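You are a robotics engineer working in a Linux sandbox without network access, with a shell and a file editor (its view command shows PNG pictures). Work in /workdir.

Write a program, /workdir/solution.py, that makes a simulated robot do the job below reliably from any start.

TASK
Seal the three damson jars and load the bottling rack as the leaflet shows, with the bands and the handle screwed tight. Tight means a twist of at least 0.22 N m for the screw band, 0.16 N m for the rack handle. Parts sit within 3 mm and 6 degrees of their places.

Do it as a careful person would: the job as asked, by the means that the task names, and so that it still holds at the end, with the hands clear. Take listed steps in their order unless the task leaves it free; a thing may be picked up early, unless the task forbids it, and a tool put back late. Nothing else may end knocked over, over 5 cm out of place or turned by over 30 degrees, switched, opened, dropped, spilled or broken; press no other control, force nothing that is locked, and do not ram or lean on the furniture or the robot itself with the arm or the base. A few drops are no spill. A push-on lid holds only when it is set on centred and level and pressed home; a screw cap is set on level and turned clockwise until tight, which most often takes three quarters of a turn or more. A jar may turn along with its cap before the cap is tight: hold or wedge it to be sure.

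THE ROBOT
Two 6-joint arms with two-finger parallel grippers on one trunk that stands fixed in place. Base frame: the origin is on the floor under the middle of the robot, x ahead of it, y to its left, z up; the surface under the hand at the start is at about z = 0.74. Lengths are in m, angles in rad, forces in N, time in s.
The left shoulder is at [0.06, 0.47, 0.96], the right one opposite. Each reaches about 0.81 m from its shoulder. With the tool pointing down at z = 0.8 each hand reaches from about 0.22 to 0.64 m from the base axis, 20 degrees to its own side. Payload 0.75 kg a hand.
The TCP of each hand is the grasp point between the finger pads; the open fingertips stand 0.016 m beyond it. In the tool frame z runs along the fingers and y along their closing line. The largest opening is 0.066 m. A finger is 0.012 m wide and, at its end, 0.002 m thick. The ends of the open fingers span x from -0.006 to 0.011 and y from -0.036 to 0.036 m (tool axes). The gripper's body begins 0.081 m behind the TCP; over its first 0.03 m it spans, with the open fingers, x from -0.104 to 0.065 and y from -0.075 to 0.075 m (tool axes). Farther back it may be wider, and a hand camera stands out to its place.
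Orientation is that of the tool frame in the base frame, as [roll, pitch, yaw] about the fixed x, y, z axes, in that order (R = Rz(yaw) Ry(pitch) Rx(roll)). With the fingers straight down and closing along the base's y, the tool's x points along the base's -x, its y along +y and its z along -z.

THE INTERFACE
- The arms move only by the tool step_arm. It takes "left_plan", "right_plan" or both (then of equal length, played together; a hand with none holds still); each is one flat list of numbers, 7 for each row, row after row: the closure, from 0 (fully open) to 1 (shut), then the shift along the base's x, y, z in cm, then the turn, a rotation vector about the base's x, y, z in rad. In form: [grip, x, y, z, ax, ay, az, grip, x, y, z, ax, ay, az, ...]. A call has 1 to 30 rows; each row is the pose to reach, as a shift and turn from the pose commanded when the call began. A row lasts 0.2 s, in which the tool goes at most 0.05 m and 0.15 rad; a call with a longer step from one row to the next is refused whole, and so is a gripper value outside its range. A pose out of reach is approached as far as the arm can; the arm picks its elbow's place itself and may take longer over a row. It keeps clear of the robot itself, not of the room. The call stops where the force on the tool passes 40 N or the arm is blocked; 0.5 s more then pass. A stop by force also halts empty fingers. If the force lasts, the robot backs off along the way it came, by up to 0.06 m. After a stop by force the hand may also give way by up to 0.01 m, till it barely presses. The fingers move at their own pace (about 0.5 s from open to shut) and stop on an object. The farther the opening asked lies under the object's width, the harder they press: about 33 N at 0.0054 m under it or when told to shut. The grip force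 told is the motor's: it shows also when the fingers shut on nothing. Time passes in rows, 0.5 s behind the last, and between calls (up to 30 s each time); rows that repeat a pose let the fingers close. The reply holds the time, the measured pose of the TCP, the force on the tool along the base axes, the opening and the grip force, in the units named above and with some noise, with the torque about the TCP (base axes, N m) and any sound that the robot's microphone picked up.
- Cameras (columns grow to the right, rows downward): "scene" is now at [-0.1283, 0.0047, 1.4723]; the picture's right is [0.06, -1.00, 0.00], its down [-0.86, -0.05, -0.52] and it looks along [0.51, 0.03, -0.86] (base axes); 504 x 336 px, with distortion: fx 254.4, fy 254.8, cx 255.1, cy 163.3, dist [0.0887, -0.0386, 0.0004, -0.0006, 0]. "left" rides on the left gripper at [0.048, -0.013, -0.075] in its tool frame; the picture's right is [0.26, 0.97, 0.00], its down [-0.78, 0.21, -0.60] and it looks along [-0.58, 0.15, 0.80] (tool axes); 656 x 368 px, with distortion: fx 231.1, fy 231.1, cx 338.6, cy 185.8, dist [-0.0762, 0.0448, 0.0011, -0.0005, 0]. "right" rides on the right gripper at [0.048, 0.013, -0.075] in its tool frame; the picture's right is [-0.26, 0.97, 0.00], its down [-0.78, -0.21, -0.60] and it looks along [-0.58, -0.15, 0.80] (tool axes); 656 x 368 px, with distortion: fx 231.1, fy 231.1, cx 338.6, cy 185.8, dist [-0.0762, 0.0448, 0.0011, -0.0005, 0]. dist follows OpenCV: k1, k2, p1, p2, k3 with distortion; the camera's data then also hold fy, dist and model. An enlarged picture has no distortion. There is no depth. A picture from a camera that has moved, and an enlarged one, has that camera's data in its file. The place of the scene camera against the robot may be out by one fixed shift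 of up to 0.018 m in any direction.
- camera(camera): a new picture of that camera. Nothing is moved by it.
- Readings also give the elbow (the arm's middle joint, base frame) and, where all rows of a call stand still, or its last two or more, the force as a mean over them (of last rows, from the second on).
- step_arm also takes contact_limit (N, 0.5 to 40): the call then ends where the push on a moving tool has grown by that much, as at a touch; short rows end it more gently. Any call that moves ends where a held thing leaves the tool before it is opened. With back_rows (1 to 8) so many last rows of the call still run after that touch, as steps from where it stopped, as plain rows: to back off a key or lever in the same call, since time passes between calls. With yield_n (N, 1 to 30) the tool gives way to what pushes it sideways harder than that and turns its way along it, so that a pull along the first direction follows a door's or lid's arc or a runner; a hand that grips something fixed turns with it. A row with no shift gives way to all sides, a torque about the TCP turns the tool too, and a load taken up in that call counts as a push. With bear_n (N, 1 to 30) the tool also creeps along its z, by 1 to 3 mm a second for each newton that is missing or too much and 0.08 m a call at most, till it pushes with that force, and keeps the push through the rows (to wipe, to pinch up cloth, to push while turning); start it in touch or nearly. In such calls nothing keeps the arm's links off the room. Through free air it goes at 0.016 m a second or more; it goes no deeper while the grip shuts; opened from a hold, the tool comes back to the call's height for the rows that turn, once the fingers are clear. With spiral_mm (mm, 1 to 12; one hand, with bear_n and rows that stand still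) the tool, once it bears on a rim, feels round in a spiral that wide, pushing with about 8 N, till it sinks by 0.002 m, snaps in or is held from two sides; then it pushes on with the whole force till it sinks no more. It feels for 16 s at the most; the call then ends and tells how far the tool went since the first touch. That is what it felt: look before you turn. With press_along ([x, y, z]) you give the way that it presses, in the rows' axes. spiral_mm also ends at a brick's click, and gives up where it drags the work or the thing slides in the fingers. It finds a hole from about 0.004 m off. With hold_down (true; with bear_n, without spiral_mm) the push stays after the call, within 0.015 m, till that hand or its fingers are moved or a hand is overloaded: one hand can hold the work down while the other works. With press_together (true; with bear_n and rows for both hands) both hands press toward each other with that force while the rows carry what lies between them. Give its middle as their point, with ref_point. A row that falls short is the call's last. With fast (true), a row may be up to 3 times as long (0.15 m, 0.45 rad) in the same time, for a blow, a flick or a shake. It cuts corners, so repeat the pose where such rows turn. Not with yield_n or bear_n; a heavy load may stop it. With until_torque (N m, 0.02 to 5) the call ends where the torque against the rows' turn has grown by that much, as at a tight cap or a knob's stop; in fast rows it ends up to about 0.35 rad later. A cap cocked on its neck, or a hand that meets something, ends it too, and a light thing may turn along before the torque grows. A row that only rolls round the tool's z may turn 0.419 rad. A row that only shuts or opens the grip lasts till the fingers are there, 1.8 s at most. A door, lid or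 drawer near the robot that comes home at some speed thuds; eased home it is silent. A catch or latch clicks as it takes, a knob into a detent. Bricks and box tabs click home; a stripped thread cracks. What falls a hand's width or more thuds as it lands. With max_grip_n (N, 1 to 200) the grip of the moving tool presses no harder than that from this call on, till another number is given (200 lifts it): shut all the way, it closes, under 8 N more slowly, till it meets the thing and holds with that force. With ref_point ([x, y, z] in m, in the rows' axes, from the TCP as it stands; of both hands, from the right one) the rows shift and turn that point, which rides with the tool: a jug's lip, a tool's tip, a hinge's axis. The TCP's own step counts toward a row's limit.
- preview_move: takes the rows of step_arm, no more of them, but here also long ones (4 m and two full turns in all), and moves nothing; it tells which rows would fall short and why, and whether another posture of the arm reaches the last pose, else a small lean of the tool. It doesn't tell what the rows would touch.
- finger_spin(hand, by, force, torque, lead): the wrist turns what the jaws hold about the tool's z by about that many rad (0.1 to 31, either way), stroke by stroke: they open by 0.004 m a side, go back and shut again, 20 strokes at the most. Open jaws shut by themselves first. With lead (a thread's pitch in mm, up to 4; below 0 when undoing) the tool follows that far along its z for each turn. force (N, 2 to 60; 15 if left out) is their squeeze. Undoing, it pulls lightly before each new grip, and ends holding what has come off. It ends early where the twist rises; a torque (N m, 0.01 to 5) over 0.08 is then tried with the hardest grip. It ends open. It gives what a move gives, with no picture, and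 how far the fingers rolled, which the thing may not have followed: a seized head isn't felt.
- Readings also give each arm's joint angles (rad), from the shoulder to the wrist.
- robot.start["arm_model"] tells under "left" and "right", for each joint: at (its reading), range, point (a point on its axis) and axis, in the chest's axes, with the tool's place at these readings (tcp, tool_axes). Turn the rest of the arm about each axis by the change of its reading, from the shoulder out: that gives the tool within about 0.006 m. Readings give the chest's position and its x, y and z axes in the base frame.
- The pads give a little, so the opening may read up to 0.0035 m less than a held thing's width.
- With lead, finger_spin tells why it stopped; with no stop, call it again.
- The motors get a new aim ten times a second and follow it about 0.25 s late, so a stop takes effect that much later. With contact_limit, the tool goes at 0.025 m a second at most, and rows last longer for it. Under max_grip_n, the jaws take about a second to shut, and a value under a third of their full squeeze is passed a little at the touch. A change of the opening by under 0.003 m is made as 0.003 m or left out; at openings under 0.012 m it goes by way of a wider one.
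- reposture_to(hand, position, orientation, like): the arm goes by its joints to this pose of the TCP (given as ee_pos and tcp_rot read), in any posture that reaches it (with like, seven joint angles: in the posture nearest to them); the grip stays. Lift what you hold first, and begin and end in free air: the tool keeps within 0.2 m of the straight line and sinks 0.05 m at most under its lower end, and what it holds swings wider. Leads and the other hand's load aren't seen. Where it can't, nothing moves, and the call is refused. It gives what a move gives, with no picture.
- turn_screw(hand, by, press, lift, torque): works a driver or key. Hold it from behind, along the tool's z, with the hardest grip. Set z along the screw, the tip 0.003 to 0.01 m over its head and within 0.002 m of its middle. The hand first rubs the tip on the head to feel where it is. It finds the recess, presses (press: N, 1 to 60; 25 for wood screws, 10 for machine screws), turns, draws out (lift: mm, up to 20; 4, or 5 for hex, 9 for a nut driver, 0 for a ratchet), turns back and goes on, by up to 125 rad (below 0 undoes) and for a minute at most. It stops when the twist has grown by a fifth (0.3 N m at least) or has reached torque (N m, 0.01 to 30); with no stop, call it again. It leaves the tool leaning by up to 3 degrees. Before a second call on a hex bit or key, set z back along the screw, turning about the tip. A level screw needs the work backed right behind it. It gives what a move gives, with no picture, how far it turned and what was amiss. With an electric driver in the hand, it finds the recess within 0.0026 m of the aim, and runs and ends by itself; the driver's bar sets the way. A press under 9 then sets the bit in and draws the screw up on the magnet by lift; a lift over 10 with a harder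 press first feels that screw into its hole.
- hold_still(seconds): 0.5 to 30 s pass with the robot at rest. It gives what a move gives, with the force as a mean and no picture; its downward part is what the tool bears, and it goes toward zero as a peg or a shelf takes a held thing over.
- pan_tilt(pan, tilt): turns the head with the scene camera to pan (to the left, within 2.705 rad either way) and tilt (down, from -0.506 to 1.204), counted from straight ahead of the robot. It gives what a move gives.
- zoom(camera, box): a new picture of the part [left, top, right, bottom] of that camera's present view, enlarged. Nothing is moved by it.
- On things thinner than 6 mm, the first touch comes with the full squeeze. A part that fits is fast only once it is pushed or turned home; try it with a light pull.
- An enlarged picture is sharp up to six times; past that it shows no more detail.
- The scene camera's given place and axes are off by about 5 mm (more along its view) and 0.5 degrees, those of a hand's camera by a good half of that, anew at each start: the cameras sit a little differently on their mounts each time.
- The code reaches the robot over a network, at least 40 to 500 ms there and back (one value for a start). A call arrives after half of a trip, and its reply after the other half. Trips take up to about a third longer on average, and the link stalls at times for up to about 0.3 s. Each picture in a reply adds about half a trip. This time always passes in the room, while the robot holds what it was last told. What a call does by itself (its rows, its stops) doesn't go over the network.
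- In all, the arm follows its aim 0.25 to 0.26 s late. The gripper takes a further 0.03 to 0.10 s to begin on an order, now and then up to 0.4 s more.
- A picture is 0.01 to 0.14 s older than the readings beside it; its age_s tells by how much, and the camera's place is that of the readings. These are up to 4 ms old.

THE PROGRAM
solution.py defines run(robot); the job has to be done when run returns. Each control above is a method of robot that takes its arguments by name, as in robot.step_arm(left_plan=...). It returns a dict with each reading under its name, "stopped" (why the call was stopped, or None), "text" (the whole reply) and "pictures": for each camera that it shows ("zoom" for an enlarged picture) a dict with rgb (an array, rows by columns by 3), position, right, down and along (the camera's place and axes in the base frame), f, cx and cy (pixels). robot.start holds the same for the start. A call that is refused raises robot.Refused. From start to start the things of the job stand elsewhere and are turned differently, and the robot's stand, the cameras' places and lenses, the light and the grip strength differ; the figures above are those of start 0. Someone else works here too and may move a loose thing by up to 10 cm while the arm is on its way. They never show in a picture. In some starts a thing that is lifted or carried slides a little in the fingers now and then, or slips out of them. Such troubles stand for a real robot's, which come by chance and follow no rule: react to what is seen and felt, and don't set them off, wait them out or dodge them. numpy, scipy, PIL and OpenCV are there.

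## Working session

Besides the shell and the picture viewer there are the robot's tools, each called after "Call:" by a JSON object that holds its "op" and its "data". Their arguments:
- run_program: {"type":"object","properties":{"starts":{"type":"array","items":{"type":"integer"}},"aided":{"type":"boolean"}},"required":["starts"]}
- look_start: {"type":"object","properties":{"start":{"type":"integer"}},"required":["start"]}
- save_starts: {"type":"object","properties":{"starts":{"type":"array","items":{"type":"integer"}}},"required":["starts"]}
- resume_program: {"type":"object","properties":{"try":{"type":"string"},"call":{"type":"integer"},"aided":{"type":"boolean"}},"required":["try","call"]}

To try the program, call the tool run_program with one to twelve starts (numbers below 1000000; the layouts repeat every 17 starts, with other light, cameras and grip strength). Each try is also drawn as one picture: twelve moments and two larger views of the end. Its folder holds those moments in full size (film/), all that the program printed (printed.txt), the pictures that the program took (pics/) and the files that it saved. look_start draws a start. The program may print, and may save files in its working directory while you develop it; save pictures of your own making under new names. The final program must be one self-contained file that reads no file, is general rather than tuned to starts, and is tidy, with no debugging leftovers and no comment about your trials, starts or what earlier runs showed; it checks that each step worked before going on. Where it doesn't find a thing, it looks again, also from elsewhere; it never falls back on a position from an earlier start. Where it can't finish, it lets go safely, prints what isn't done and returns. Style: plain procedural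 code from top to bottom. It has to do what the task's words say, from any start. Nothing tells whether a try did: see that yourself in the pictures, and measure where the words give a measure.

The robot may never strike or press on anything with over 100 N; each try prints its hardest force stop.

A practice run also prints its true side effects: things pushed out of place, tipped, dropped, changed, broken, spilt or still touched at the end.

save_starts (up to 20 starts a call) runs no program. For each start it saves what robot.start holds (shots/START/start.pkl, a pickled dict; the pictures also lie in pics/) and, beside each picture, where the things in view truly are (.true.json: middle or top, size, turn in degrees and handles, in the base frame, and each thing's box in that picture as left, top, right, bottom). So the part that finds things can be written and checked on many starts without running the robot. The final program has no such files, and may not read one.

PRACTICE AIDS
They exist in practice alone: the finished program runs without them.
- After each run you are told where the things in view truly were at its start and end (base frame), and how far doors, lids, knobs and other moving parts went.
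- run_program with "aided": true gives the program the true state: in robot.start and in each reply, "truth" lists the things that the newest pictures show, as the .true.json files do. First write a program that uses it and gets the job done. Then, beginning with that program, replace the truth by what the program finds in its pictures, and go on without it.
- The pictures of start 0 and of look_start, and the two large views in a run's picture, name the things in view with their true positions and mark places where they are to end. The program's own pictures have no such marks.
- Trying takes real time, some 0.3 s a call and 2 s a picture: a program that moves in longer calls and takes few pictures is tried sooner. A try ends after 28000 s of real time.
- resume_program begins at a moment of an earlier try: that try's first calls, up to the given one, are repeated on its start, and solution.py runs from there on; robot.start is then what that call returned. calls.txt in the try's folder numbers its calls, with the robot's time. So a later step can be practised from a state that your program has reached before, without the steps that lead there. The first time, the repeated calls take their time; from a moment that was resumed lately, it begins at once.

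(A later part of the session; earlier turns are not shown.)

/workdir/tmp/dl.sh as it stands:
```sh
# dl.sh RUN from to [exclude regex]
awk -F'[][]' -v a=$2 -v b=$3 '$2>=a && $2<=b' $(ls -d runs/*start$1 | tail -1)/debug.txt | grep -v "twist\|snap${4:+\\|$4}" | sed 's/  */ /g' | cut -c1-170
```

```bash
cd /workdir && cat src/g_find.py
```

```text
# ---------------------------------------------------------------- finding things on the table

COUNT = {"jar": 3, "handle": 1, "band": 3, "lid": 3, "ring": 3, "thermometer": 1}
# What gives a part away: how high up its axis that lies (mm), its radius (mm), the least share of that disc that shows
# it, and how far (mm) the part may then be from there.
CLUE = {"rack": (20, 70, 0.05, 50), "jar": (46, 28, 0.2, 32), "handle": (115, 17, 0.4, 14), "band": (11, 28, 0.1, 24),
        "lid": (5, 24, 0.15, 22), "ring": (1, 26, 0.05, 24), "thermometer": (70, 30, 0.04, 38)}
# The tilts (degrees) in which those may lie that do not simply stand.
TILTS = {"ring": (0, 15, 30, 45, 60, 75), "handle": (0, 70, 80, 90, 100, 110),
         "thermometer": (0, 55, 67, 78, 92, 106, 125, 145, 163, 180)}


def mask_robot(view):
    """Mask what the robot's deck and arms cover."""
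    rows, cols = view["mask"].shape
    u, v = (np.arange(cols) - view["cx"]) / view["fx"], (np.arange(rows)[:, None] - view["cy"]) / view["fy"]
    eye, R = view["pose"]
    ahead, down = R[0, 0] * u + R[0, 1] * v + R[0, 2], -(R[2, 0] * u + R[2, 1] * v + R[2, 2])
    edge = DECK[0][0] + DECK[1] + 0.004
    for z in (edge[2], TABLE):
        view["mask"] |= (eye[0] - edge[0]) * down + (eye[2] - z) * ahead < 0
    mask = np.uint8(view["mask"])
    for hand in () if "tool" in view else SIDE:
        for *centre, radius in arm_spheres(hand, ARM[hand]["q"], tool_spheres(hand)):
            pixel = np.clip(project(view, centre), -9e3, 9e3).astype(int).tolist()
            cv2.circle(mask, pixel, int((1.2 * radius + 0.015) / pixel_size(view, np.array(centre))), 1, -1)
    view["mask"] = mask > 0


def colours(view):
    """For each thing that has a colour of its own, where the view shows it; the table, cooler than wood, is the measure."""
    if "colours" not in view:
        pixels = project(view, table_grid(0.01))
        bare = in_view(dict(view, mask=view["mask"] | silhouette(view, others_than(), 0.003)), pixels)
        table = sample(view["log"], pixels)[bare if bare.sum() > 10 else in_view(view, pixels)]
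        warmth = table[:, 0] - table[:, 2]
        table = np.median(table[np.abs(warmth - np.sort(warmth)[len(warmth) // 4]) < 0.1], axis=0)
        r, g, b = np.moveaxis(view["log"] - table, 2, 0)
        red, yellow, dark = r - g, g - b, r + g + b < -2.4
        view["colours"] = {"ring": (red > 0.45) & (yellow > 0.15), "band": (red < 0.35) & (yellow > 0.52),
                           "lid": (red < -0.12) & (red - 0.6 * yellow < -0.14) & ~dark,
                           "jar": dark & (red - yellow > 0.08) & (yellow < 0.1),
                           "handle": dark & (red - yellow < 0.08) & (yellow < 0.1),
                           "wood": (red > 0.1) & (red < 0.4) & (yellow > 0.16) & (yellow < 0.5)}
    return view["colours"]


def silhouette(view, parts, grow=0.0):
    """The pixels that the parts (kind and pose) cover, with a margin in m."""
    mask = np.zeros(view["mask"].shape, np.uint8)
    circle = np.array([heading(a) for a in np.arange(16) * np.pi / 8])
    for kind, (p, R) in parts:
        for x, y, _, r_out, z0, z1, _ in SHAPE[kind]:
            rims = p + np.vstack([[x, y, z] + (r_out + grow) * circle for z in (z0 - grow, z1 + grow)]) @ R.T
            if ((rims - view["pose"][0]) @ view["pose"][1][:, 2]).min() > 0.02:
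                cv2.fillConvexPoly(mask, cv2.convexHull(np.clip(project(view, rims), -9e3, 9e3).astype(np.int32)), 1)
    return mask > 0


def known(*kinds):
    return [(part["kind"], part["pose"]) for part in WORLD["parts"] if part["kind"] in kinds and not part.get("hand")]


def lattice(x, y, z):
    return np.stack(np.meshgrid(x, y, z), -1).reshape(-1, 3) / 1e3


def scan(view, evidence, on, off, yaws, ahead=0.0):
    """The place and turn on the table where a thing's points `on` see most evidence and `off` least, and how well."""
    points, weights = np.vstack([on, off]), np.r_[np.full(len(on), 1 / len(on)), np.full(len(off), -1 / len(off))]
    places = table_grid(0.01).reshape(-1, 3) + [ahead, 0, 0]
    for blur in (6, 2):
        image, tried = cv2.GaussianBlur(np.float32(evidence & ~view["mask"]), (0, 0), blur), []
        for yaw in yaws:
            scores = sample(image, project(view, places[:, None] + points @ rz(yaw).T)) @ weights
            tried.append((scores.max(), yaw, places[scores.argmax()]))
        score, yaw, place = max(tried, key=lambda trial: trial[0])
        places = place + lattice(np.arange(-14, 15, 2), np.arange(-14, 15, 2), 0)
        yaws = yaw + np.radians(np.arange(-8, 8.1, 1))
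    return (place, rz(yaw)), score


def boxes(pose, *spans):
    """Boxes (pose and half size) from their corners in mm in a thing's frame."""
    return [(compose(pose, (np.add(low, high) / 2e3, EYE)), np.subtract(high, low) / 2e3) for low, high in spans]


def mask_leaflet(view):
    """Mask the leaflet, whose drawings look like parts, but not the jars that stand in front of it."""
    for (p, R), half in WORLD["boxes"].get("leaflet", ())[:1]:
        face = p + (half + 0.004) * lattice(-1e3, [-1e3, 1e3], np.linspace(-1e3, 1e3, 9)) @ R.T
        face = face[(face - view["pose"][0]) @ view["pose"][1][:, 2] > 0.02]
        if len(face):
            hull = cv2.convexHull(np.clip(project(view, face), -9e3, 9e3).astype(np.int32))
            sheet = cv2.fillConvexPoly(np.zeros(view["mask"].shape, np.uint8), hull, 1) > 0
            n = int(0.01 / pixel_size(view, p)) | 1
            dark = np.uint8(colours(view)["jar"] | colours(view)["handle"])
            blobs = cv2.connectedComponents(cv2.morphologyEx(dark, cv2.MORPH_OPEN, np.ones((n, n), np.uint8)))[1]
            standing = np.uint8(np.isin(blobs, blobs[~sheet & (blobs > 0)]))
            view["mask"] |= sheet & (cv2.dilate(standing, np.ones((3 * n, 3 * n), np.uint8)) == 0)


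def find_leaflet(view):
    """The leaflet leans back from its lower edge and is known by its printed frames."""
    lean, across = ry(np.radians(28)), np.linspace(-190, 190, 14)
    on = np.vstack([lattice(0, across, [8, 99]), lattice(0, [-206, 0, 206], [25, 50, 75, 125])])
    off = np.vstack([lattice(0, across, -14), lattice(0, [-226, -180, -30, 30, 180, 226], [30, 55])])
    edges = np.linalg.norm(edge_field(view, None, 1.0), axis=2) > 0.2
    pose, score = scan(view, edges, on @ lean.T, off @ lean.T, np.radians(np.arange(-24, 25, 3)), 0.25)
    if score > 0.3:
        WORLD["boxes"]["leaflet"] = boxes((pose[0], pose[1] @ lean), ((-2, -212, 0), (12, 212, 300))) \
            + boxes(pose, ((60, -212, 0), (200, 212, 110)))


def find_stands(view):
    """The wooden rest of the rings, and the wooden block with its peg and its socket."""
    wood = colours(view)["wood"] | colours(view)["ring"]
    for name, half, top, socket, others in (
            ("ring rest", 125, 10, np.zeros((0, 3)), [((-125, -12, 0), (125, 12, 18))]),
            ("peg block", 80, 20, lattice(50, [-5, 5], [55, 68]), [((39, -11, 0), (61, 11, 70)), ((-50, -5, 0), (-40, 5, 32))])):
        rims = [np.vstack([lattice(np.linspace(-half - out, half + out, 8), [-30 - out, 30 + out], [0, top]),
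                           lattice([-half - out, half + out], [-10, 10], [0, top])]) for out in (-3, 4)]
        yaws = np.radians(np.arange(0, 360 if len(socket) else 180, 10))
        pose, score = scan(view, wood, np.vstack([rims[0], socket]), rims[1], yaws)
        if score > 0.25:
            WORLD["boxes"][name] = boxes(pose, ((-half, -30, 0), (half, 30, top)), *others)
            rim = project(view, pose[0] + rims[1] @ pose[1].T).astype(np.int32)
            wood = cv2.fillConvexPoly(np.uint8(wood), cv2.convexHull(rim), 0) > 0


def unexplained(view):
    """The view without the coloured things and the edges of all that is known: what is left is bare metal."""
    coloured = np.uint8(sum(colours(view)[kind] for kind in ("ring", "band", "lid", "wood")) > 0)
    mask = cv2.erode(coloured, np.ones((5, 5), np.uint8))
    for kind, pose in known("rack", "lid", "ring"):
        for pixel in seen_edges(view, kind, pose, spacing=2.0)[1]:
            cv2.circle(mask, np.clip(pixel, -9e3, 9e3).astype(int).tolist(), 3, 1, -1)
    plain = {key: value for key, value in view.items() if isinstance(key, str)}
    return dict(plain, mask=view["mask"] | (mask > 0) | silhouette(view, known("jar", "handle", "band"), 0.002))


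def clues(view, kind):
    """Places that look as if a part of this kind, not known yet, might be there; the best first."""
    along, radius, least, reach = np.array(CLUE[kind]) / [1e3, 1e3, 1, 1e3]
    if kind in colours(view):
        others = known("jar", "band", "handle") if kind == "handle" else known(kind)
        evidence = np.float32(colours(view)[kind] & ~silhouette(view, others, 0.004))
    else:
        evidence = np.linalg.norm(edge_field(view, None, 1.5), axis=2)
    grid = table_grid(0.002, min(along, radius))
    pixels = project(view, grid)
    share = cv2.GaussianBlur(sample(evidence, pixels) * in_view(view, pixels), (0, 0), 0.6 * radius / 0.002)
    places = []
    while share.max() > least and len(places) < (10 if kind in colours(view) else 24):
        row, col = np.unravel_index(share.argmax(), share.shape)
        cv2.circle(share, (int(col), int(row)), int(max(1.2 * reach, 1.4 * radius) / 0.002), 0, -1)
        places.append(grid[row, col])
    return places


def attitudes(kind):
    """The turns of a part that are worth trying."""
    if kind == "rack":
        return [rz(a) for a in np.radians(np.arange(0, 120, 8))]
    step = np.radians(30 if kind == "ring" else 10)
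    return [rz(a) @ ry(tilt) for tilt in np.radians(TILTS.get(kind, (0,)))
            for a in np.linspace(0, 2 * np.pi, max(1, round(2 * np.pi * np.sin(tilt) ** 0.5 / step - 0.2)), endpoint=False)]


def resting(kind, R):
    """The height of a part's foot when it rests on the table, turned by R."""
    return TABLE - min(z * R[2, 2] - r * norm(R[:2, 2]) for _, _, _, r, z0, z1, _ in SHAPE[kind] for z in (z0, z1))


def best_shift(views, kind, pose, shifts, stride, covers):
    """The best match (score, pose) of a part after one of the shifts, which are a stride (m) apart."""
    score = 0
    for view in views:
        pixels = max(1.0, stride / pixel_size(view, middle(kind, pose)))
        score += match_shifts(view, [(kind, pose)], shifts, float(f"{pixels:.1g}"), covers, 1.3 * max(pixels, 3.0))
    return score.max() / len(views), shifted(pose, shifts[score.argmax()])


def hunt(views, kind, place, reach, lifts, covers):
    """Try a part in all attitudes round a place, this high (mm) over resting; gives the matches, the best first."""
    steps, found = np.linspace(-1e3 * reach, 1e3 * reach, 19), []
    shifts, ray = lattice(steps, steps, lifts), unit(place - views[0]["pose"][0])
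    for R in attitudes(kind):
        clue = R[:, 2] * CLUE[kind][0] / 1e3
        foot = place + ray * (resting(kind, R) + clue[2] - place[2]) / ray[2] - clue
        score, pose = best_shift(views, kind, (foot, R), shifts, reach / 9, covers)
        found.append((score * (0.4 + norm(cross(ray, R[:, 2])) if kind == "thermometer" else 1), pose))
    return sorted(found, key=lambda match: -match[0])


def polish(views, kind, pose, reach, sway, covers):
    """Fit a part that may be off by reach (m) and may lean by sway (rad) in any direction."""
    while reach > 0.0012:
        steps, leans = np.linspace(-1e3 * reach, 1e3 * reach, 9), np.linspace(-1e3 * sway, 1e3 * sway, 5)
        poses = [moved(pose, middle(kind, pose), np.r_[0, 0, 0, pose[1] @ lean]) for lean in lattice(leans, leans, 0)]
        pose = max((best_shift(views, kind, pose, lattice(steps, steps, steps), reach / 4, covers) for pose in poses),
                   key=lambda match: match[0])[1]
        reach, sway = 0.5 * reach, 0.5 * sway
    return align(views, [(kind, pose)], [0.003] * 3 + [0.05] * 3, 0.0, covers)


def quality(views, kind, fit, covers):
    """How convincing a fit is: the share of its edges that are found, less for the wrong colours inside them."""
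    shares = []
    for view in views:
        inside = silhouette(view, [(kind, fit["pose"])]) & ~view["mask"]
        if kind in colours(view):
            inside &= ~silhouette(view, covers)
            shares.append(colours(view)[kind][inside].sum() / (inside.sum() + 1) / (0.2 if kind in ("ring", "handle") else 0.4))
        else:
            shares.append(1.25 - 2 * sum(colour[inside].sum() for colour in colours(view).values()) / (inside.sum() + 1))
    axis = fit["pose"][1][:, 2]
    if kind == "ring":
        face_on = max(abs(unit(fit["centre"] - view["pose"][0]) @ axis) for view in views)
        shares = np.minimum(shares, min(face_on / 0.3, 0.9 + 0.1 * axis[2] ** 8))
    return fit["good"] * min(1.0, np.mean(shares), fit["count"] / 40)


def candidates(view, kind):
    """Fits of a part to the view wherever it may be, the most convincing first."""
    covers = known("jar", "handle", "band", "thermometer") if kind in FLAT else known("jar")
    searched = unexplained(view) if kind == "thermometer" else view
    matches = [match for place in clues(searched, kind)
               for match in hunt([searched], kind, place, CLUE[kind][3] / 1e3, [0.0], covers)[:3]]
    if kind not in colours(view):
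        matches = sorted(matches, key=lambda match: -match[0])[:15]
    height, sway = (0.004, 0.1) if kind in TILTS else (0.012, 0.03) if kind == "rack" else (0.0003, 0.002)
    spread = [0.01, 0.01, height, sway, sway, 0.1]
    fits = [align([view], [(kind, pose)], spread, 0.0, covers, CLUE[kind][3] / 1e4) for _, pose in matches]
    for fit in fits:
        fit["quality"] = quality([view], kind, fit, covers)
    return sorted(fits, key=lambda fit: -fit["quality"])


def plumbed(kind, pose):
    """A jar that seems to lean a little stands upright."""
    return (middle(kind, pose) - HEIGHT[kind] / 2 * UP, EYE) if kind == "jar" and pose[1][2, 2] > 0.96 else pose


def inspect(part):
    """Look at a part that may lie in any way from two sides; tells whether it is there."""
    kind, views = part["kind"], []
    target = middle(kind, part["pose"])
    choices = [(hand, q, unit(camera_pose(hand, q)[0] - target)) for hand in SIDE if ARM[hand]["held"] is None
               for q in viewpoints(hand, target, 0.25, 0.115)]
    for _ in range(2 if choices else 0):
        hand, q, _ = min(choices, key=lambda c: posture_cost(c[1]) - 2 * c[2][2] - sum(
            6 * min(0.7, angle(c[2], view["pose"][0] - target)) + (view["hand"] == c[0]) for view in views))
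        park(OTHER[hand])
        travel(hand, q)
        views.append(hand_view(hand, target + 1e3 * (HEIGHT[kind] / 2 + 0.04) * lattice([-1, 1], [-1, 1], 0)))
        mask_robot(views[-1])
    if not views:
        return False
    covers = [(other, pose) for other, pose in others_than(part) if other != "ring"]
    clue = part["pose"][0] + part["pose"][1][:, 2] * CLUE[kind][0] / 1e3
    poses = [part["pose"]] + [pose for _, pose in hunt(views, kind, clue, 0.027, np.arange(0, 41, 4), covers)[:4]]
    fits = [polish(views, kind, pose, 0.007, 0.3 if kind in FLAT else 0.12, covers) for pose in poses]
    score, fit = max(((quality(views, kind, fit, covers), fit) for fit in fits), key=lambda pair: pair[0])
    part["pose"] = plumbed(kind, fit["pose"])
    return score > WORLD["strictness"] * (0.3 if kind in ("jar", "band") else 0.4)


def missing(kind):
    return COUNT[kind] - sum(part["kind"] == kind for part in WORLD["parts"])


def laid_flat(view, pose):
    """A level ring lies on its rest or else on the table, which settles how far along the line of sight it is."""
    ray = pose[0] - view["pose"][0]
    high, low = (pose[0] + ray * (TABLE + z - pose[0][2]) / ray[2] for z in (0.018, 0.0))
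    return high if gap_to_boxes(np.r_[high, 0][None], "ring rest") < 0.012 else low, EYE


def at_open_seat(view, kind, centre):
    """Whether what the view shows at this point may rather be a part that sits in a place thought to be empty."""
    eye = view["pose"][0]
    return any(norm(cross(unit(centre - eye), middle(kind, seat_of(kind, place)) - eye)) < 0.025 for place in open_places(kind))


def gather(view, wary):
    """Add the missing parts that this view shows; when wary, even those that should simply stand are inspected."""
    for kind in [kind for kind in COUNT if missing(kind)]:
        tried = [middle(kind, pose) for _, pose in known(kind)]
        for fit in candidates(view, kind):
            new = all(norm(fit["centre"] - centre) > 1.4 * RADIUS[kind] for centre in tried)
            likely = fit["quality"] > WORLD["strictness"] * (0.5 if kind in ("ring", "thermometer") else 0.33)
            if missing(kind) and new and likely and not at_open_seat(view, kind, fit["centre"]):
                part = {"kind": kind, "pose": fit["pose"]}
                WORLD["parts"].append(part)
                tried.append(fit["centre"])
                if kind == "ring" and abs(fit["pose"][1][2, 2]) > 0.995 and not wary:
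                    part["pose"] = laid_flat(view, fit["pose"])
                elif (wary or kind in TILTS) and not inspect(part):
                    forget(part)


def sweep():
    """Views from the hands over all of the table, beginning where the robot's deck hides it from the head."""
    for x in (0.27, 0.44, 0.61):
        for hand, y in (("left", 0.5), ("left", 0.22), ("right", -0.08), ("right", -0.38)):
            target = np.array([x, y, TABLE])
            choices = viewpoints(hand, target, 0.32, 0.15, 400)
            if choices:
                park(OTHER[hand])
                travel(hand, min(choices, key=lambda q: norm(turn_of(tool_pose(hand, q)[1] @ DOWN.T) * [1, 0.6, 1.5])))
                view = hand_view(hand, target + lattice([-100, 100], [-150, 150], 0))
                mask_robot(view)
                mask_leaflet(view)
                yield view


def table_view():
    view = scene_view()
    view["pose"] = compose(WORLD.get("head error", (np.zeros(3), EYE)), view["pose"])
    mask_robot(view)
    WORLD["boxes"].pop("leaflet", None)
    find_leaflet(view)
    mask_leaflet(view)
    return view


def find_rack(view):
    """The rack's pose, from this view or else from the hands."""
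    for view in itertools.chain([view], sweep()):
        fits = candidates(view, "rack")
        if fits and fits[0]["quality"] > (0.4 if "rack" in WORLD else 0.5):
            return levelled(fits[0]["pose"])
    raise RuntimeError("the rack is not found")


def fit_rack(view, spread, search, reach):
    """The rack's fit near where it is thought to be, or a clearly better one that has it dragged farther or turned."""
    rack, wide = WORLD["rack"], np.array(spread) * [3, 3, 1, 1, 1, 7]
    best = fit = align([view], [("rack", levelled(rack["pose"]))], spread, search, covers_of(rack), reach)
    pose, count = rack["pose"], fit["count"]
    for search, roll in ((0.03, 0.2), (0.01, 0.08)):
        fit = align([view], [("rack", levelled(pose))], wide, search, covers_of(rack), reach, roll)
        pose, fit["good"] = fit["pose"], fit["good"] - 0.06
        best = fit if fit["good"] > best["good"] and fit["count"] > 0.7 * count else best
    return best


def get_bearings():
    """Find the rack, and by it learn the errors of both arms and of the head's camera."""
    WORLD["parts"], sightings = [], []
    WORLD["rack"] = rack = {"kind": "rack", "pose": find_rack(table_view()), "done": True}
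    WORLD["parts"].append(rack)
    for hand in SIDE:
        calibrate_arm(hand, sightings)
    view = scene_view()
    mask_robot(view)
    fit = align([view], [("rack", rack["pose"])], [0.015] * 3 + [0.009] * 3, 0.04, reach=0.003)
    if fit["good"] < 0.5:
        raise RuntimeError("the head does not see the rack where the hands did")
    WORLD["head error"] = compose(rack["pose"], invert(fit["pose"]))


def gone(view, part):
    """Whether a loose part is plainly no longer where it was."""
    kind, covers = part["kind"], others_than(part)
    shown = in_view(view, seen_edges(view, kind, part["pose"], covers)[1]).sum()
    fit = align([view], [(kind, part["pose"])], [0.005, 0.005, 0.0003] + [0.01] * 3, 0.008, covers)
    seen = quality([view], kind, fit, covers) > 0.35 and norm(fit["motion"][:3]) < 0.009
    return not seen and shown > 0.6 * len(seen_edges(view, kind, part["pose"])[1])


def survey(wary):
    """See from the head where the rack is, which parts have gone and where the missing ones are; gives that view."""
    view, rack = table_view(), WORLD["rack"]
    move_rack(levelled(rack["pose"]))
    fit = fit_rack(view, [0.005, 0.005, 0.001, 0.002, 0.002, 0.03], 0.015, 0.001)
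    if fit["good"] < 0.45:
        p, R = find_rack(view)
        move_rack((p, max((R @ rz(k * 2 * np.pi / 3) for k in range(3)), key=lambda R: R[:, 0] @ rack["pose"][1][:, 0])))
    elif norm((fit["pose"][0] - rack["pose"][0])[:2]) > 0.003 or angle(fit["pose"][1][:, 0], rack["pose"][1][:, 0]) > 0.04:
        move_rack(levelled(fit["pose"]))
    find_stands(view)
    for part in loose():
        if at_open_seat(view, part["kind"], middle(part["kind"], part["pose"])) or gone(view, part):
            forget(part)
    gather(view, wary)
    return view


def search_table(wary):
    """Look with the hands for the parts that are still missing, and note how far the table is known to reach.

    After a search in vain, the next one settles for poorer matches.
    """
    for view in sweep() if any(missing(kind) for kind in COUNT) else ():
        gather(view, wary)
        if not any(missing(kind) for kind in COUNT):
            break
    WORLD["strictness"] = max(0.5, 0.8 * WORLD["strictness"]) if any(missing(kind) for kind in COUNT) else 1.0
    feet = [middle(*part) for part in others_than()] + [box[0][0] for spans in WORLD["boxes"].values() for box in spans]
    WORLD["table"] = cv2.convexHull(np.float32([*WORLD.get("table", ()), *np.array(feet)[:, :2]])).reshape(-1, 2)
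```

```bash
cd /workdir && head -3 runs/051_start228/calls.txt | cut -c1-200; grep -n "reposture" runs/051_start228/calls.txt | cut -c1-120; tail -3 runs/051_start228/calls.txt | cut -c1-200; echo; sh tmp/dl.sh 213 95 230 | head -90
```

```text
1 0.8 s reposture_to
2 1.8 s reposture_to
3 3.0 s pan_tilt
1:1 0.8 s reposture_to
2:2 1.8 s reposture_to
121:121 245.8 s reposture_to
809:809 1670.2 s reposture_to
1027 1883.3 s zoom
1028 1883.6 s zoom
1029 1883.9 s zoom

[97] inspect v19 ring True [0.18, 0.52, 0.59, 0.58, 0.58] ring [512, -390, 762] tilt 13 err [-2.6, -1.3, -2.6] t12
[97] cand v16 thermometer 0.74@[430, -407, 799] 0.48@[445, -45, 748]
[101] inspect v21 thermometer True [0.72, -0.19, 0.39, -0.11, -0.08] thermometer [434, -410, 793] tilt 163 err [-3.7, 0.0, 0.1] t163
[101] surveyed, missing {}
[101] searched, missing {}
[101] PLAN jar [558, 199, 786] tilt 0 err [3.2, -1.0, -0.1] t0 left lean 35 w 0.053 -> 2
[105] fit v23 jar good 0.61 n 721 motion [-0.2 0.3 1.7 -1.3 2.7 -0. ] at [557.9 199.7 787.6]
[107] fit v24 jar good 0.63 n 770 motion [ 0. -0.1 0.2 2.2 6. -0. ] at [557.9 199.6 787.8]
[110] gripped jar [558, 200, 788] tilt 0 err [2.0, -0.8, 1.8] t0 width 0.0523 force 22.2 off [-1. -0.5 0. ] moved [ 0.1 -0.2 0.3]
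[110] load 31.5
[112] STOPPED step_arm stopped in row 13 (left hand): the held thing left the tool; the commanded pose is now the measured one
[112] TRACE RuntimeError ['load:2472', 'make_move:2445', 'put_in:2236', 'look_over:2094', 'look_from:1842', 'travel:823', 'drive:592', 'send:564']
[112] PRINT Trying again: the left arm was stopped: stopped in row 13 (left hand): the held thing left the tool; the commanded pose is now the measured one.
[115] SURVEY True
[132] fit v25 rack good 0.82 n 491 motion [-0.2 -0.2 -0. 0.1 -0.2 1.5] at [450.7 16.2 757.1]
[132] fit v25 rack good 0.82 n 491 motion [-0.2 -0.2 0. 0.1 -0.2 1.6] at [450.7 16.2 757.1]
[132] fit v25 rack good 0.82 n 491 motion [ 0. 0. -0. 0.1 -0.2 -0. ] at [450.7 16.2 757.1]
[132] fit v25 jar good 0.71 n 269 motion [ 0.3 0.2 -0.1 7. -5.8 -0. ] at [445. 330.7 785.8]
[132] fit v25 jar good 0.73 n 286 motion [ 0.2 -0.1 -0.1 -4.5 -4.7 -0. ] at [356.9 175.9 785.8]
[132] fit v25 handle good 0.85 n 115 motion [ 0.9 -0.3 -0.1 -0.5 -0.3 1.7] at [ 557.7 -401.5 754.2]
[132] fit v25 band good 0.64 n 83 motion [ 0.3 -0.1 -0.2 -0.4 6.1 0. ] at [565. 333.7 751.5]
[132] fit v25 band good 0.63 n 84 motion [ 0.3 0.1 -0.2 -3.5 4. -0. ] at [497.6 473.1 751.5]
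[132] fit v25 band good 0.00 n 77 motion [ 2.2 -0.2 0. 0. 0.2 -0. ] at [445.8 182.5 751.7]
[132] GONE band [444, 183, 752] tilt 0 err [1.7, -0.7, 0.7] t0
[132] fit v25 lid good 0.91 n 51 motion [ 0.1 -0. -0.1 1.5 9.8 0. ] at [ 721.6 -271.9 744.4]
[132] fit v25 lid good 0.87 n 66 motion [-0.1 0. -0.1 6.7 13.5 0. ] at [ 327.9 -249.1 744.4]
[132] fit v25 lid good 0.87 n 69 motion [-0. 0. -0. 10.6 6.5 -0. ] at [ 301.1 -365.3 744.4]
[132] fit v25 ring good 0.99 n 70 motion [ 0. 0. -0. -3.2 11.8 -0. ] at [ 484. -318.1 759.2]
[132] fit v25 ring good 0.62 n 64 motion [ 1.2 -0.6 -0.1 43.6 32.1 10.1] at [ 513.5 -390.4 762.3]
[132] fit v25 ring good 0.90 n 70 motion [ 0.1 -0. -0.1 1.8 10.9 -0. ] at [ 481.7 -233.3 759.1]
[132] fit v25 thermometer good 0.70 n 108 motion [ 0.6 0.3 0.1 -2.5 8.3 -0.6] at [ 434.8 -410.2 793.1]
[132] cand v25 jar 0.23@[631, 221, 786] 0.22@[602, 247, 786] 0.22@[176, 289, 786] 0.22@[175, 253, 786]
[132] cand v25 band 0.63@[403, 273, 752] 0.02@[368, 304, 752]
[136] inspect v26 band True [0.64, 0.64] band [405, 273, 752] tilt 1 err [4.6, 0.5, 1.0] t0
[136] surveyed, missing {'jar': 1}
[136] SHOWS False jar 0 v 25
[136] SHOWS False jar 1 v 25
[136] SHOWS False jar 2 v 25
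[138] cand v28 jar 
[140] cand v29 jar 
[143] cand v30 jar 0.05@[199, -52, 786]
[145] cand v31 jar 
[148] cand v32 jar 
[150] cand v33 jar 
[153] cand v34 jar 
[155] cand v35 jar 
[158] cand v36 jar 
[160] cand v37 jar 0.20@[639, 244, 786] 0.15@[618, 260, 786]
[163] cand v38 jar 
[165] cand v39 jar 
[165] searched, missing {'jar': 1}
[165] PLAN jar [445, 330, 786] tilt 0 err [4.8, -0.0, -0.1] t0 left lean 24 w 0.053 -> 1
[169] fit v40 jar good 0.58 n 695 motion [-0.2 -0.7 2. 0.2 2.9 -0. ] at [444.6 329.7 787.9]
[171] fit v41 jar good 0.55 n 716 motion [-0.3 0. 0.5 2.1 2.9 -0. ] at [444.2 329.8 788.4]
[176] gripped jar [444, 330, 788] tilt 0 err [2.3, 0.3, 2.4] t0 width 0.0518 force 21.1 off [ 0.3 -0.2 0.3] moved [-0.1 -0. 0.3]
[176] load 24.4
[179] fit v42 jar good 0.58 n 542 motion [ 0.8 -0.3 0.2 8.4 -3.9 -0.1] at [359.2 -20.6 893.5]
[179] fit v42 rack good 0.86 n 293 motion [-0.3 -0. 0.8 1.4 -0.3 3.2] at [450.6 16.4 757.9]
[179] fit v42 rack good 0.86 n 293 motion [-0.3 -0. 0.8 1.5 -0.4 3.2] at [450.7 16.4 757.9]
[179] fit v42 rack good 0.86 n 294 motion [-0. -0. 0.8 1.5 -0.2 0. ] at [450.6 16.4 757.9]
[181] fit v43 jar good 0.65 n 540 motion [-0. 0. 0.1 1.1 -1.2 -0.2] at [359. -59.4 829.3]
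[181] fit v43 rack good 0.81 n 396 motion [-0.8 -0.1 0.8 2.9 1.5 0.6] at [449.8 16.3 757.9]
[181] fit v43 rack good 0.82 n 396 motion [-0.8 -0.1 0.8 3. 1.5 0.6] at [449.8 16.4 757.9]
[181] fit v43 rack good 0.82 n 396 motion [ 0. -0.1 0.8 3. 1.5 0. ] at [449.8 16.4 757.9]
[185] settled 0.7 [-0.3 0.3 -0.7]
[185] over [ 0.6 -1. 26.3]
[186] over [-0.5 0.8 17.4]
[187] over [ 0.8 -2. 1.2]
[191] fit v44 rack good 0.85 n 392 motion [ 0.9 -0.2 0. -0.8 3.6 1.4] at [450.6 16.2 757.1]
[191] fit v44 rack good 0.84 n 390 motion [ 0.4 -0. 0.6 0.5 3.9 -0.2] at [450.2 16.4 757.7]
[191] fit v44 rack good 0.85 n 391 motion [ 0.5 -0.2 -0. -0.7 3.5 1.6] at [450.6 16.2 757.1]
[191] fit v44 jar good 0.66 n 690 motion [ 1.2 -1.6 0.1 1.1 -1. 0. ] at [417.7 -41.9 790.3]
[191] SITS True jar [ 1.2 -1.6 0.1] tilt 0.0 jar:[416, -38, 790] y-20 t0 
[191] PLAN jar [357, 176, 786] tilt 0 err [3.8, 0.5, -0.1] t0 left lean 12 w 0.053 -> 0
[194] fit v45 jar good 0.52 n 654 motion [-0.7 -0.4 2.6 5. 5.3 -0. ] at [356. 175.6 788.5]
[196] fit v46 jar good 0.55 n 657 motion [-0.4 0. -0.5 5.6 5.2 -0. ] at [355.6 175.6 788. ]
[200] gripped jar [356, 176, 788] tilt 0 err [1.7, 0.2, 2.0] t0 width 0.0514 force 22.0 off [-1.3 0.6 -0.2] moved [-0. -0.1 0.2]
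[200] load 23.4
[203] fit v47 jar good 0.60 n 493 motion [ 0.6 -0.4 0.5 -0.6 3.7 -0.1] at [361. 55.3 895.2]
[203] fit v47 rack good 0.91 n 138 motion [0.5 0.1 1.7 2.3 2.3 2.2] at [451. 16.3 758.8]
[203] fit v47 rack good 0.91 n 139 motion [ 0.3 0. 1.6 5. -0.4 -1.5] at [450.8 16.2 758.7]
[203] fit v47 rack good 0.90 n 139 motion [-0. -0.1 1.6 4.9 -0.5 0. ] at [450.8 16.2 758.7]
[205] fit v48 jar good 0.54 n 491 motion [-0.1 0.2 0.1 4.6 2.2 -0.1] at [380.7 35.5 832. ]
[205] fit v48 rack good 0.83 n 238 motion [ 0.1 -0.1 1.7 -0.2 5.9 3.1] at [451.1 16.3 758.8]
[205] fit v48 rack good 0.81 n 238 motion [ 0.1 -0.1 1.7 0.1 6.1 3.1] at [451.1 16.2 758.8]
[205] fit v48 rack good 0.82 n 238 motion [ 0.1 -0. 1.7 0.1 6. -0.1] at [451.1 16.2 758.8]
[210] settled 0.7 [-0.3 -0.1 -0.8]
[210] over [ 0.8 -1.4 26.2]
[211] over [-0.8 0.9 18. ]
[212] over [ 1.3 -0.7 0. ]
```

```bash
cd /workdir && cat src/h_plan.py src/g_cups.py
```

```text
# ---------------------------------------------------------------- choosing grips

STROKE_STEP = np.pi / 24
STEADY_BEND = 0.62  # with its elbow straighter than this (rad), an arm jumps by millimetres
REGRIP_COST = 5.0
UPRIGHT = (0, 12, -12, 24, -24, 35, -35, 45, -45, 55)
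LYING = (0, 10, 20, 30, 35, -35, 45, -45, 55, -55, 65, -65, 78, -78, 90, -90, 110, -110)
FETCHING_COST = 4  # grips that cost this much are with the very fingertips, and only fetch a part from far out
# Where a part is held: the place on it (mm beyond its axis, beside it and up), its width there (mm), how far that is
# behind the fingertips (mm), a cost, and the angles (degrees) between the tool and the part's axis.
HOLDS = {
    "jar": [((0, 0, 79), 53, 7, 0, UPRIGHT), ((0, 0, 75), 53, -2, 4, (55,)), ((0, 0, 72), 53, -11, 8, (56,))],
    "ring": [((0, 23.5, 1.2), 5, 4.4, 0, UPRIGHT), ((0, -23.5, 1.2), 5, 4.4, 0, UPRIGHT)],
    "lid": [((0, 0, 5), 52, 4.2, 0, UPRIGHT), ((-6, 0, 5), 52, 4.2, 4, (42, 45, 48)), ((-11, 0, 5), 52, 4.2, 8, (44, 46, 48))],
    "band": [((0, 0, 15), 60, 8, 0, UPRIGHT), ((-5, 0, 15), 59, 0, 4, (43, 46, 49)), ((-11, 0, 15), 58, 0, 8, (45, 47.5, 50))],
    "handle": [((0, 0, 117), 34, 7, 0, LYING), ((0, 0, 83), 16, 4, 1, (70, -70, 90, -90, 110, -110))],
    "thermometer": [((0, 0, 91.5), 42, 7, 0, LYING), ((0, 0, 66), 5.5, 5, 1, (70, -70, 90, -90, 110, -110, 128, -128, 136, -136)),
                    ((0, 0, 45), 5.5, 6, 1, (150, -150, 165, -165))],
}
# The angles between which the hand's camera sees both a part and the seat that it goes into.
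SEAT_LEAN = {"jar": (-46, 36), "lid": (-46, 46), "band": (-46, 46), "handle": (-1, 21), "thermometer": (-1, 36)}
WEIGHT = {"jar": 2.7, "ring": 0.2, "lid": 0.2, "band": 0.2, "handle": 0.8, "thermometer": 0.2}


def pad_point(up, below):
    """The middle of the finger's face where it stands this far above its lowest corner, up being a tool direction."""
    rim = np.array([finger_section(back, 0, 1)[corner] for back, corner in ((40, 0), (0, 0), (0, 2), (40, 2))])
    heights = rim @ up - (rim @ up).min() - below
    cuts = [a + (b - a) * p / (p - q) for a, b, p, q in zip(rim, rim[1:], heights, heights[1:]) if p * q < 0]
    return np.mean(cuts, axis=0) * [1, 0, 1]


def grips(kind):
    """The ways to hold a part; "pose" is the part's pose in the tool's frame."""
    found = []
    for place, width, back, cost, leans in HOLDS[kind]:
        for lean in np.radians(leans):
            R = (ry(-lean) @ DOWN).T
            pad = np.array([PAD - 0.07e-3 * back, 0, TIP - back / 1e3])
            if kind in ("ring", "lid"):
                pad = pad_point(R[:, 2], back / 1e3)
            found.append({"pose": (pad - R @ place / 1e3, R), "pad": pad, "lean": lean, "number": len(found),
                          "cost": cost + 0.15 * (lean < 0) + 2 * max(0, -lean - 0.25) * (kind in FLAT),
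                          "width": width / 1e3, "opening": min(MAX_OPENING, (width + (8 if width < 20 else 16)) / 1e3)})
    return found


def mishaps(kind, hand, grip):
    """How often this grip has been taken without the move ending well."""
    return WORLD["mishaps"].count((kind, hand, grip["number"]))


def way_out(tool):
    """The direction in which open fingers come and go."""
    return unit(UP - tool[1][:, 2])


def posture_cost(q):
    """Stretched, twisted and nearly singular postures are less exact."""
    limits = np.exp(-(np.minimum(q - JOINT_MIN, JOINT_MAX - q)) / 0.12).sum()
    return float(limits + 2 * np.exp((JOINT_MIN[2] - q[2]) / 0.3) + 0.25 * q[3] ** 2 + 0.02 * q[5] ** 2)


def tool_at(pose, grip, spin):
    return compose((pose[0], pose[1] @ rz(spin)), invert(grip["pose"]))


def stance_cost(hand, tool, spheres, skip, bound=np.inf, rise=0.02):
    """How awkward it is to have the tool there and to come and go; infinite where it cannot be done."""
    askew = 6 * tool[1][2, 1] ** 2
    q = joints_for(hand, tool, 0.02) if tool[1][2, 2] < -0.4 and askew < bound else None
    if q is None or posture_cost(q) + askew > bound:
        return np.inf
    around = arm_spheres(hand, q, spheres)
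    solid = around[around[:, 3] > 0]
    room = min(gap(around, skip, 0.015), gap(solid, skip, 0.02) - 0.004, headroom(solid) - 0.004)
    out = joints_for(hand, shifted(tool, 0.035 * way_out(tool)), 0.02)
    up = joints_for(hand, shifted(tool, rise * UP), 0.02)
    if room < 0.001 or headroom(around) < -0.004 or out is None or up is None or np.abs(up - q).max() > 1:
        return np.inf
    for share in (0.5, 1):
        room = min(room, gap(around + np.r_[0.035 * share * way_out(tool), 0], skip, 0.015))
    cost = max(posture_cost(q), posture_cost(up)) + 2.5 * np.exp(-room / 0.004) + askew
    cost += 300 * max(0.0, -headroom(around))
    return cost if room > 0.001 else np.inf


def spins(pose):
    """Turns about a part's axis that are worth trying; the first has the jaws level."""
    axis = pose[1][:, 2]
    if abs(axis[2]) > 0.985:
        return np.arange(24) * np.pi / 12
    level = pose[1].T @ cross(UP, axis)
    first = np.arctan2(level[1], level[0]) - np.pi / 2
    return [first + half + off for off in (0, 0.2, -0.2, 0.35, -0.35, 0.5, -0.5, 0.6, -0.6) for half in (0, np.pi)]


def best_stance(hand, pose, grip, skip, rise=0.02):
    """The cost and tool pose of the best way to have the jaws round a part that has this pose."""
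    spheres, best = hand_spheres(grip["opening"]), (np.inf, None)
    for spin in spins(pose):
        tool = tool_at(pose, grip, spin)
        cost = stance_cost(hand, tool, spheres, skip, best[0], rise)
        if cost < best[0]:
            best = cost, tool
    return best


def stances(kind, pose, skip, rise=0.02):
    """For each hand and grip (by its number) that can be had at this pose, the cost."""
    found = {}
    for hand in SIDE:
        if norm((pose[0] - SHOULDER[hand])[:2]) < 0.8 + HEIGHT[kind]:
            for number, grip in enumerate(grips(kind)):
                cost, tool = best_stance(hand, pose, grip, skip, rise)
                if tool is not None:
                    cost += grip["cost"] + mishaps(kind, hand, grip)
                    cost += 400 * max(0.0, shoulder_load(hand, joints_for(hand, tool), WEIGHT[kind]) - EASY_LOAD)
                    found[hand, number] = cost + 1.5 * (1 + tool[1][2, 2])
    return found


def best_stroke(hand, pose, grip, skip, bend):
    """Tool poses, a step apart, along the longest clockwise turn of a part by this grip, the elbow keeping this bend."""
    spheres, run, best = hand_spheres(grip["opening"]), [], []
    tools = [tool_at(pose, grip, -i * STROKE_STEP) for i in range(round(2 * np.pi / STROKE_STEP))]
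    free = [stance_cost(hand, tool, spheres, skip, 3.0) < np.inf and joints_for(hand, tool)[2] > bend for tool in tools]
    for tool, usable in zip(2 * tools, 2 * free):
        if not usable or run and np.abs(joints_for(hand, tool) - joints_for(hand, run[-1])).max() > 3 * STROKE_STEP:
            run = []
        run = run + [tool] if usable else []
        best = max(best, run, key=len)
    return best


# ---------------------------------------------------------------- choosing the next move

def lying_on(part):
    """The loose parts that lie over this one."""
    def covered(a, b):
        eye = a["pose"][0] + 50 * UP
        p, R = b["pose"]
        return hidden(R.T @ (eye - p), (outline(a["kind"], a["pose"], eye, 0.002)[0] - p) @ R, SHAPE[b["kind"]]).sum()

    return [other for other in loose() if other is not part and covered(part, other) > covered(other, part)]


def resting_poses(part):
    """Poses in which a part can be put down on the bare table: some for each arm and some for both."""
    kind, table = part["kind"], WORLD["table"]
    spots = [p for p in table_grid(0.02).reshape(-1, 3) if cv2.pointPolygonTest(table, p[:2].tolist(), True) > 0.02]
    room = np.array([gap(np.r_[p + 0.008 * UP, 0][None], [part], 0.1) for p in spots])
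    far = np.array([[norm((p - SHOULDER[hand])[:2]) for hand in SIDE] for p in spots])
    chosen, poses = [], []
    for awkward in 2 * [np.abs(far[:, 0] - 0.43), np.abs(far[:, 1] - 0.43), far.max(1), 2 * far.max(1)]:
        fresh = np.array([all(norm(p - other) > 0.07 for other in chosen) for p in spots])
        chosen.append(spots[np.argmax(np.minimum(room, SIZE[kind] + 0.04) - 0.2 * awkward + fresh + (room > 0.04))])
    tilts = {"handle": (0, 88.3), "thermometer": (78, 90, 180)}.get(kind, (0,))
    for spot, tilt in itertools.product(chosen, np.radians(tilts)):
        for a in np.arange(8 if np.sin(tilt) > 0.5 else 1) * np.pi / 4:
            R = rz(a) @ ry(tilt)
            pose = np.r_[(spot - 0.7 * HEIGHT[kind] * R[:, 2])[:2], resting(kind, R)], R
            spheres = carried(pose, part_spheres(kind))
            if gap(spheres, [part]) > 0.012 and cv2.pointPolygonTest(table, pose[0][:2].tolist(), True) > 0:
                poses.append(pose)
    return poses


def detour(part, starts, goals):
    """The cheapest way to a grip among goals by putting the part down once or twice.

    Gives its cost, and the first move: hand and grip number, and the pose to put it down in.
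    """
    stops = [(pose, with_full_rack(stances, part["kind"], pose, [part])) for pose in resting_poses(part)]
    held, best = {key: (cost, key, None) for key, cost in starts.items()}, (np.inf, None, None)
    for _ in range(2):
        before, held = held, {}
        for pose, here in stops:
            shared = [key for key in here if key in before]
            if shared:
                key = min(shared, key=lambda key: before[key][0] + here[key])
                cost, first, stop = before[key]
                cramped = 60 * (0.03 - gap(carried(pose, part_spheres(part["kind"])), [part]))
                for then in here:
                    total = cost + here[key] + here[then] + cramped + REGRIP_COST
                    if total < held.get(then, (np.inf,))[0]:
                        held[then] = total, first, stop or pose
        for key in set(held) & set(goals):
            if held[key][0] + goals[key] < best[0]:
                best = (held[key][0] + goals[key],) + held[key][1:]
    return best


def firm(kind, found):
    """Of the stances found, those whose grips do more than fetch the part."""
    return {key: cost for key, cost in found.items() if grips(kind)[key[1]]["cost"] < FETCHING_COST}


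def seat_stances(kind, place, part):
    """The costs of the grips that can seat a part; one that leans far lets a lid or band swing when it touches."""
    found = firm(kind, stances(kind, seat_of(kind, place), [part] + stack(place), DEPTH[kind] + 0.015))
    leans, (least, most) = [np.degrees(grip["lean"]) for grip in grips(kind)], SEAT_LEAN.get(kind, (-90, 90))
    return {key: cost * (3 if kind == "handle" else 2) + 6 * (kind in ("lid", "band") and abs(leans[key[1]]) > 40)
            for key, cost in found.items() if least < leans[key[1]] < most}


def clearing_move(part, depth=0):
    """The move (part, hand and grip, pose) that puts a part, or first what is in its way, aside."""
    starts = stances(part["kind"], part["pose"], [part])
    if lying_on(part) or not starts:
        return unblocking_move(part, depth)
    _, key, pose = detour(part, starts, {(hand, n): 0.5 * grip["cost"] + 2 * abs(abs(grip["lean"]) - 0.8) for hand in SIDE
                                         for n, grip in enumerate(grips(part["kind"]))})
    if key is None:
        raise no_room(f"the {part['kind']} cannot be put aside")
    return part, key, pose


def unblocking_move(part, depth=0):
    """The move that takes away what lies on a part or keeps the fingers from it."""
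    spheres = carried(part["pose"], part_spheres(part["kind"]))
    near = [other for other in loose() if other is not part and gap_to_part(spheres, other["kind"], other["pose"]) < 0.12]
    freeing = [some for n in (1, 2) for some in itertools.combinations(near, n)
               if not lying_on(part) and stances(part["kind"], part["pose"], [part, *some])]
    if depth > 2 or not freeing and not lying_on(part):
        raise no_room(f"the {part['kind']} cannot be reached")
    return clearing_move((lying_on(part) or freeing[0])[0], depth + 1)


def with_full_rack(function, *arguments):
    """The function's result as it would be with a jar in each cup."""
    parts = WORLD["parts"]
    WORLD["parts"] = parts + [{"kind": "jar", "pose": shifted(seat_of("jar", place), 0.006 * UP), "done": True}
                              for place in open_places("jar")]
    result = function(*arguments)
    WORLD["parts"] = parts
    return result


def in_the_way(part, kind):
    """Whether a part has to go before those of this kind are loaded: it lies on the rack, or jars would shut it in."""
    lowered = carried(shifted(part["pose"], -0.004 * UP), part_spheres(part["kind"]))
    if any(other.get("done") and gap_to_part(lowered, other["kind"], other["pose"]) < 0 for other in WORLD["parts"]):
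        return True
    arguments = part["kind"], part["pose"], [part]
    shut_in = part["kind"] != kind == "jar" and not firm(part["kind"], with_full_rack(stances, *arguments))
    return shut_in and bool(stances(*arguments))


def next_move(kind):
    """What to do next for a part of this kind: the part, the hand and grip, and a place's number or a pose to go to."""
    parts, places = loose(kind), open_places(kind)
    for other in loose():
        if in_the_way(other, kind):
            return clearing_move(other)
    if not parts:
        raise RuntimeError(f"no {kind} is found")
    starts = [{} if lying_on(part) else stances(kind, part["pose"], [part]) for part in parts]
    goals = [seat_stances(kind, place, parts[0]) for place in places]
    direct = {(i, j): min([(start[key] + goal[key], key) for key in start if key in goal] + [(4 * REGRIP_COST, ())])
              for i, start in enumerate(starts) for j, goal in enumerate(goals)}
    pairings = [list(zip(some, order_)) for some in itertools.permutations(range(len(parts)), min(len(parts), len(places)))
                for order_ in itertools.permutations(range(len(places)), len(some))]
    pairs = min(pairings, key=lambda pairs: sum(direct[pair][0] for pair in pairs))
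    i, j = max(pairs, key=lambda pair: (bool(starts[pair[0]]), min(goals[pair[1]].values(), default=0)))
    if not starts[i]:
        return unblocking_move(parts[i])
    cost, key = direct[i, j]
    if cost > 1.5 * REGRIP_COST:
        longer, first, pose = detour(parts[i], starts[i], goals[j])
        if longer < cost or not key:
            if first is None:
                raise no_room(f"no way is found to bring the {kind} to its place")
            return parts[i], first, pose
    return parts[i], key, places[j]


# ---------------------------------------------------------------- the places in the rack

STEPS = ("jar", "ring", "lid", "band", "handle", "thermometer")
FLAT = ("ring", "lid", "band")
LONG = ("handle", "thermometer")
PLACES = CUPS + [np.zeros(3)]
# What a part sits on, how high over that part's foot, how deep it goes over or into it, and how far it screws down.
BASE = {"jar": "rack", "ring": "jar", "lid": "ring", "band": "lid", "handle": "rack", "thermometer": "handle"}
SEAT = {"jar": 0.004, "ring": 0.084, "lid": 0.0028, "band": -0.0062, "handle": 0.024, "thermometer": 0.05}
DEPTH = {"jar": 0.022, "ring": 0.008, "lid": 0.0055, "band": 0.017, "handle": 0.01, "thermometer": 0.085}
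THREAD = {"band": 0.0048, "handle": 0.0035}


def loose(*kinds):
    return [part for part in WORLD["parts"] if not part.get("done") and (part["kind"] in kinds or not kinds)]


def stack(place):
    """The parts that are in a cup (0, 1, 2) or on the stud (3), from the bottom up."""
    return sorted((part for part in WORLD["parts"] if part.get("place") == place), key=lambda part: STEPS.index(part["kind"]))


def open_places(kind):
    """The places that are ready for a part of this kind."""
    places, below = ((3,), LONG.index(kind)) if kind in LONG else ((0, 1, 2), STEPS.index(kind))
    return [place for place in places if len(stack(place)) == below]


def base_of(kind, place):
    return WORLD["rack"] if BASE[kind] == "rack" else next(part for part in stack(place) if part["kind"] == BASE[kind])


def seat_of(kind, place):
    """The pose in which a part is put in a place."""
    p, R = base_of(kind, place)["pose"]
    return p + R @ (SEAT[kind] * UP + (PLACES[place] if BASE[kind] == "rack" else 0)), EYE


def levelled(pose):
    return np.r_[pose[0][:2], TABLE], rz(np.arctan2(pose[1][1, 0], pose[1][0, 0]))


def move_rack(pose):
    """Take the rack to have this pose, and all that is in it to be in its place."""
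    WORLD["rack"]["pose"] = pose
    for place in range(len(PLACES)):
        for part in stack(place):
            sunk = THREAD[part["kind"]] if part.get("tight") else 0.0
            part["pose"] = seat_of(part["kind"], place)[0] - sunk * UP, pose[1]


def forget(part):
    WORLD["parts"] = [other for other in WORLD["parts"] if other is not part]


def covers_of(part):
    """All parts but this one, where they now are."""
    return [(other["kind"], compose(tool_pose(other["hand"]), other["grip"]) if other.get("hand") else other["pose"])
            for other in WORLD["parts"] if other is not part]


def others_than(*skip):
    """Kind and pose of the parts that are not in a hand, but for these."""
    return [(part["kind"], part["pose"]) for part in WORLD["parts"]
            if not part.get("hand") and not any(part is other for other in skip)]
```

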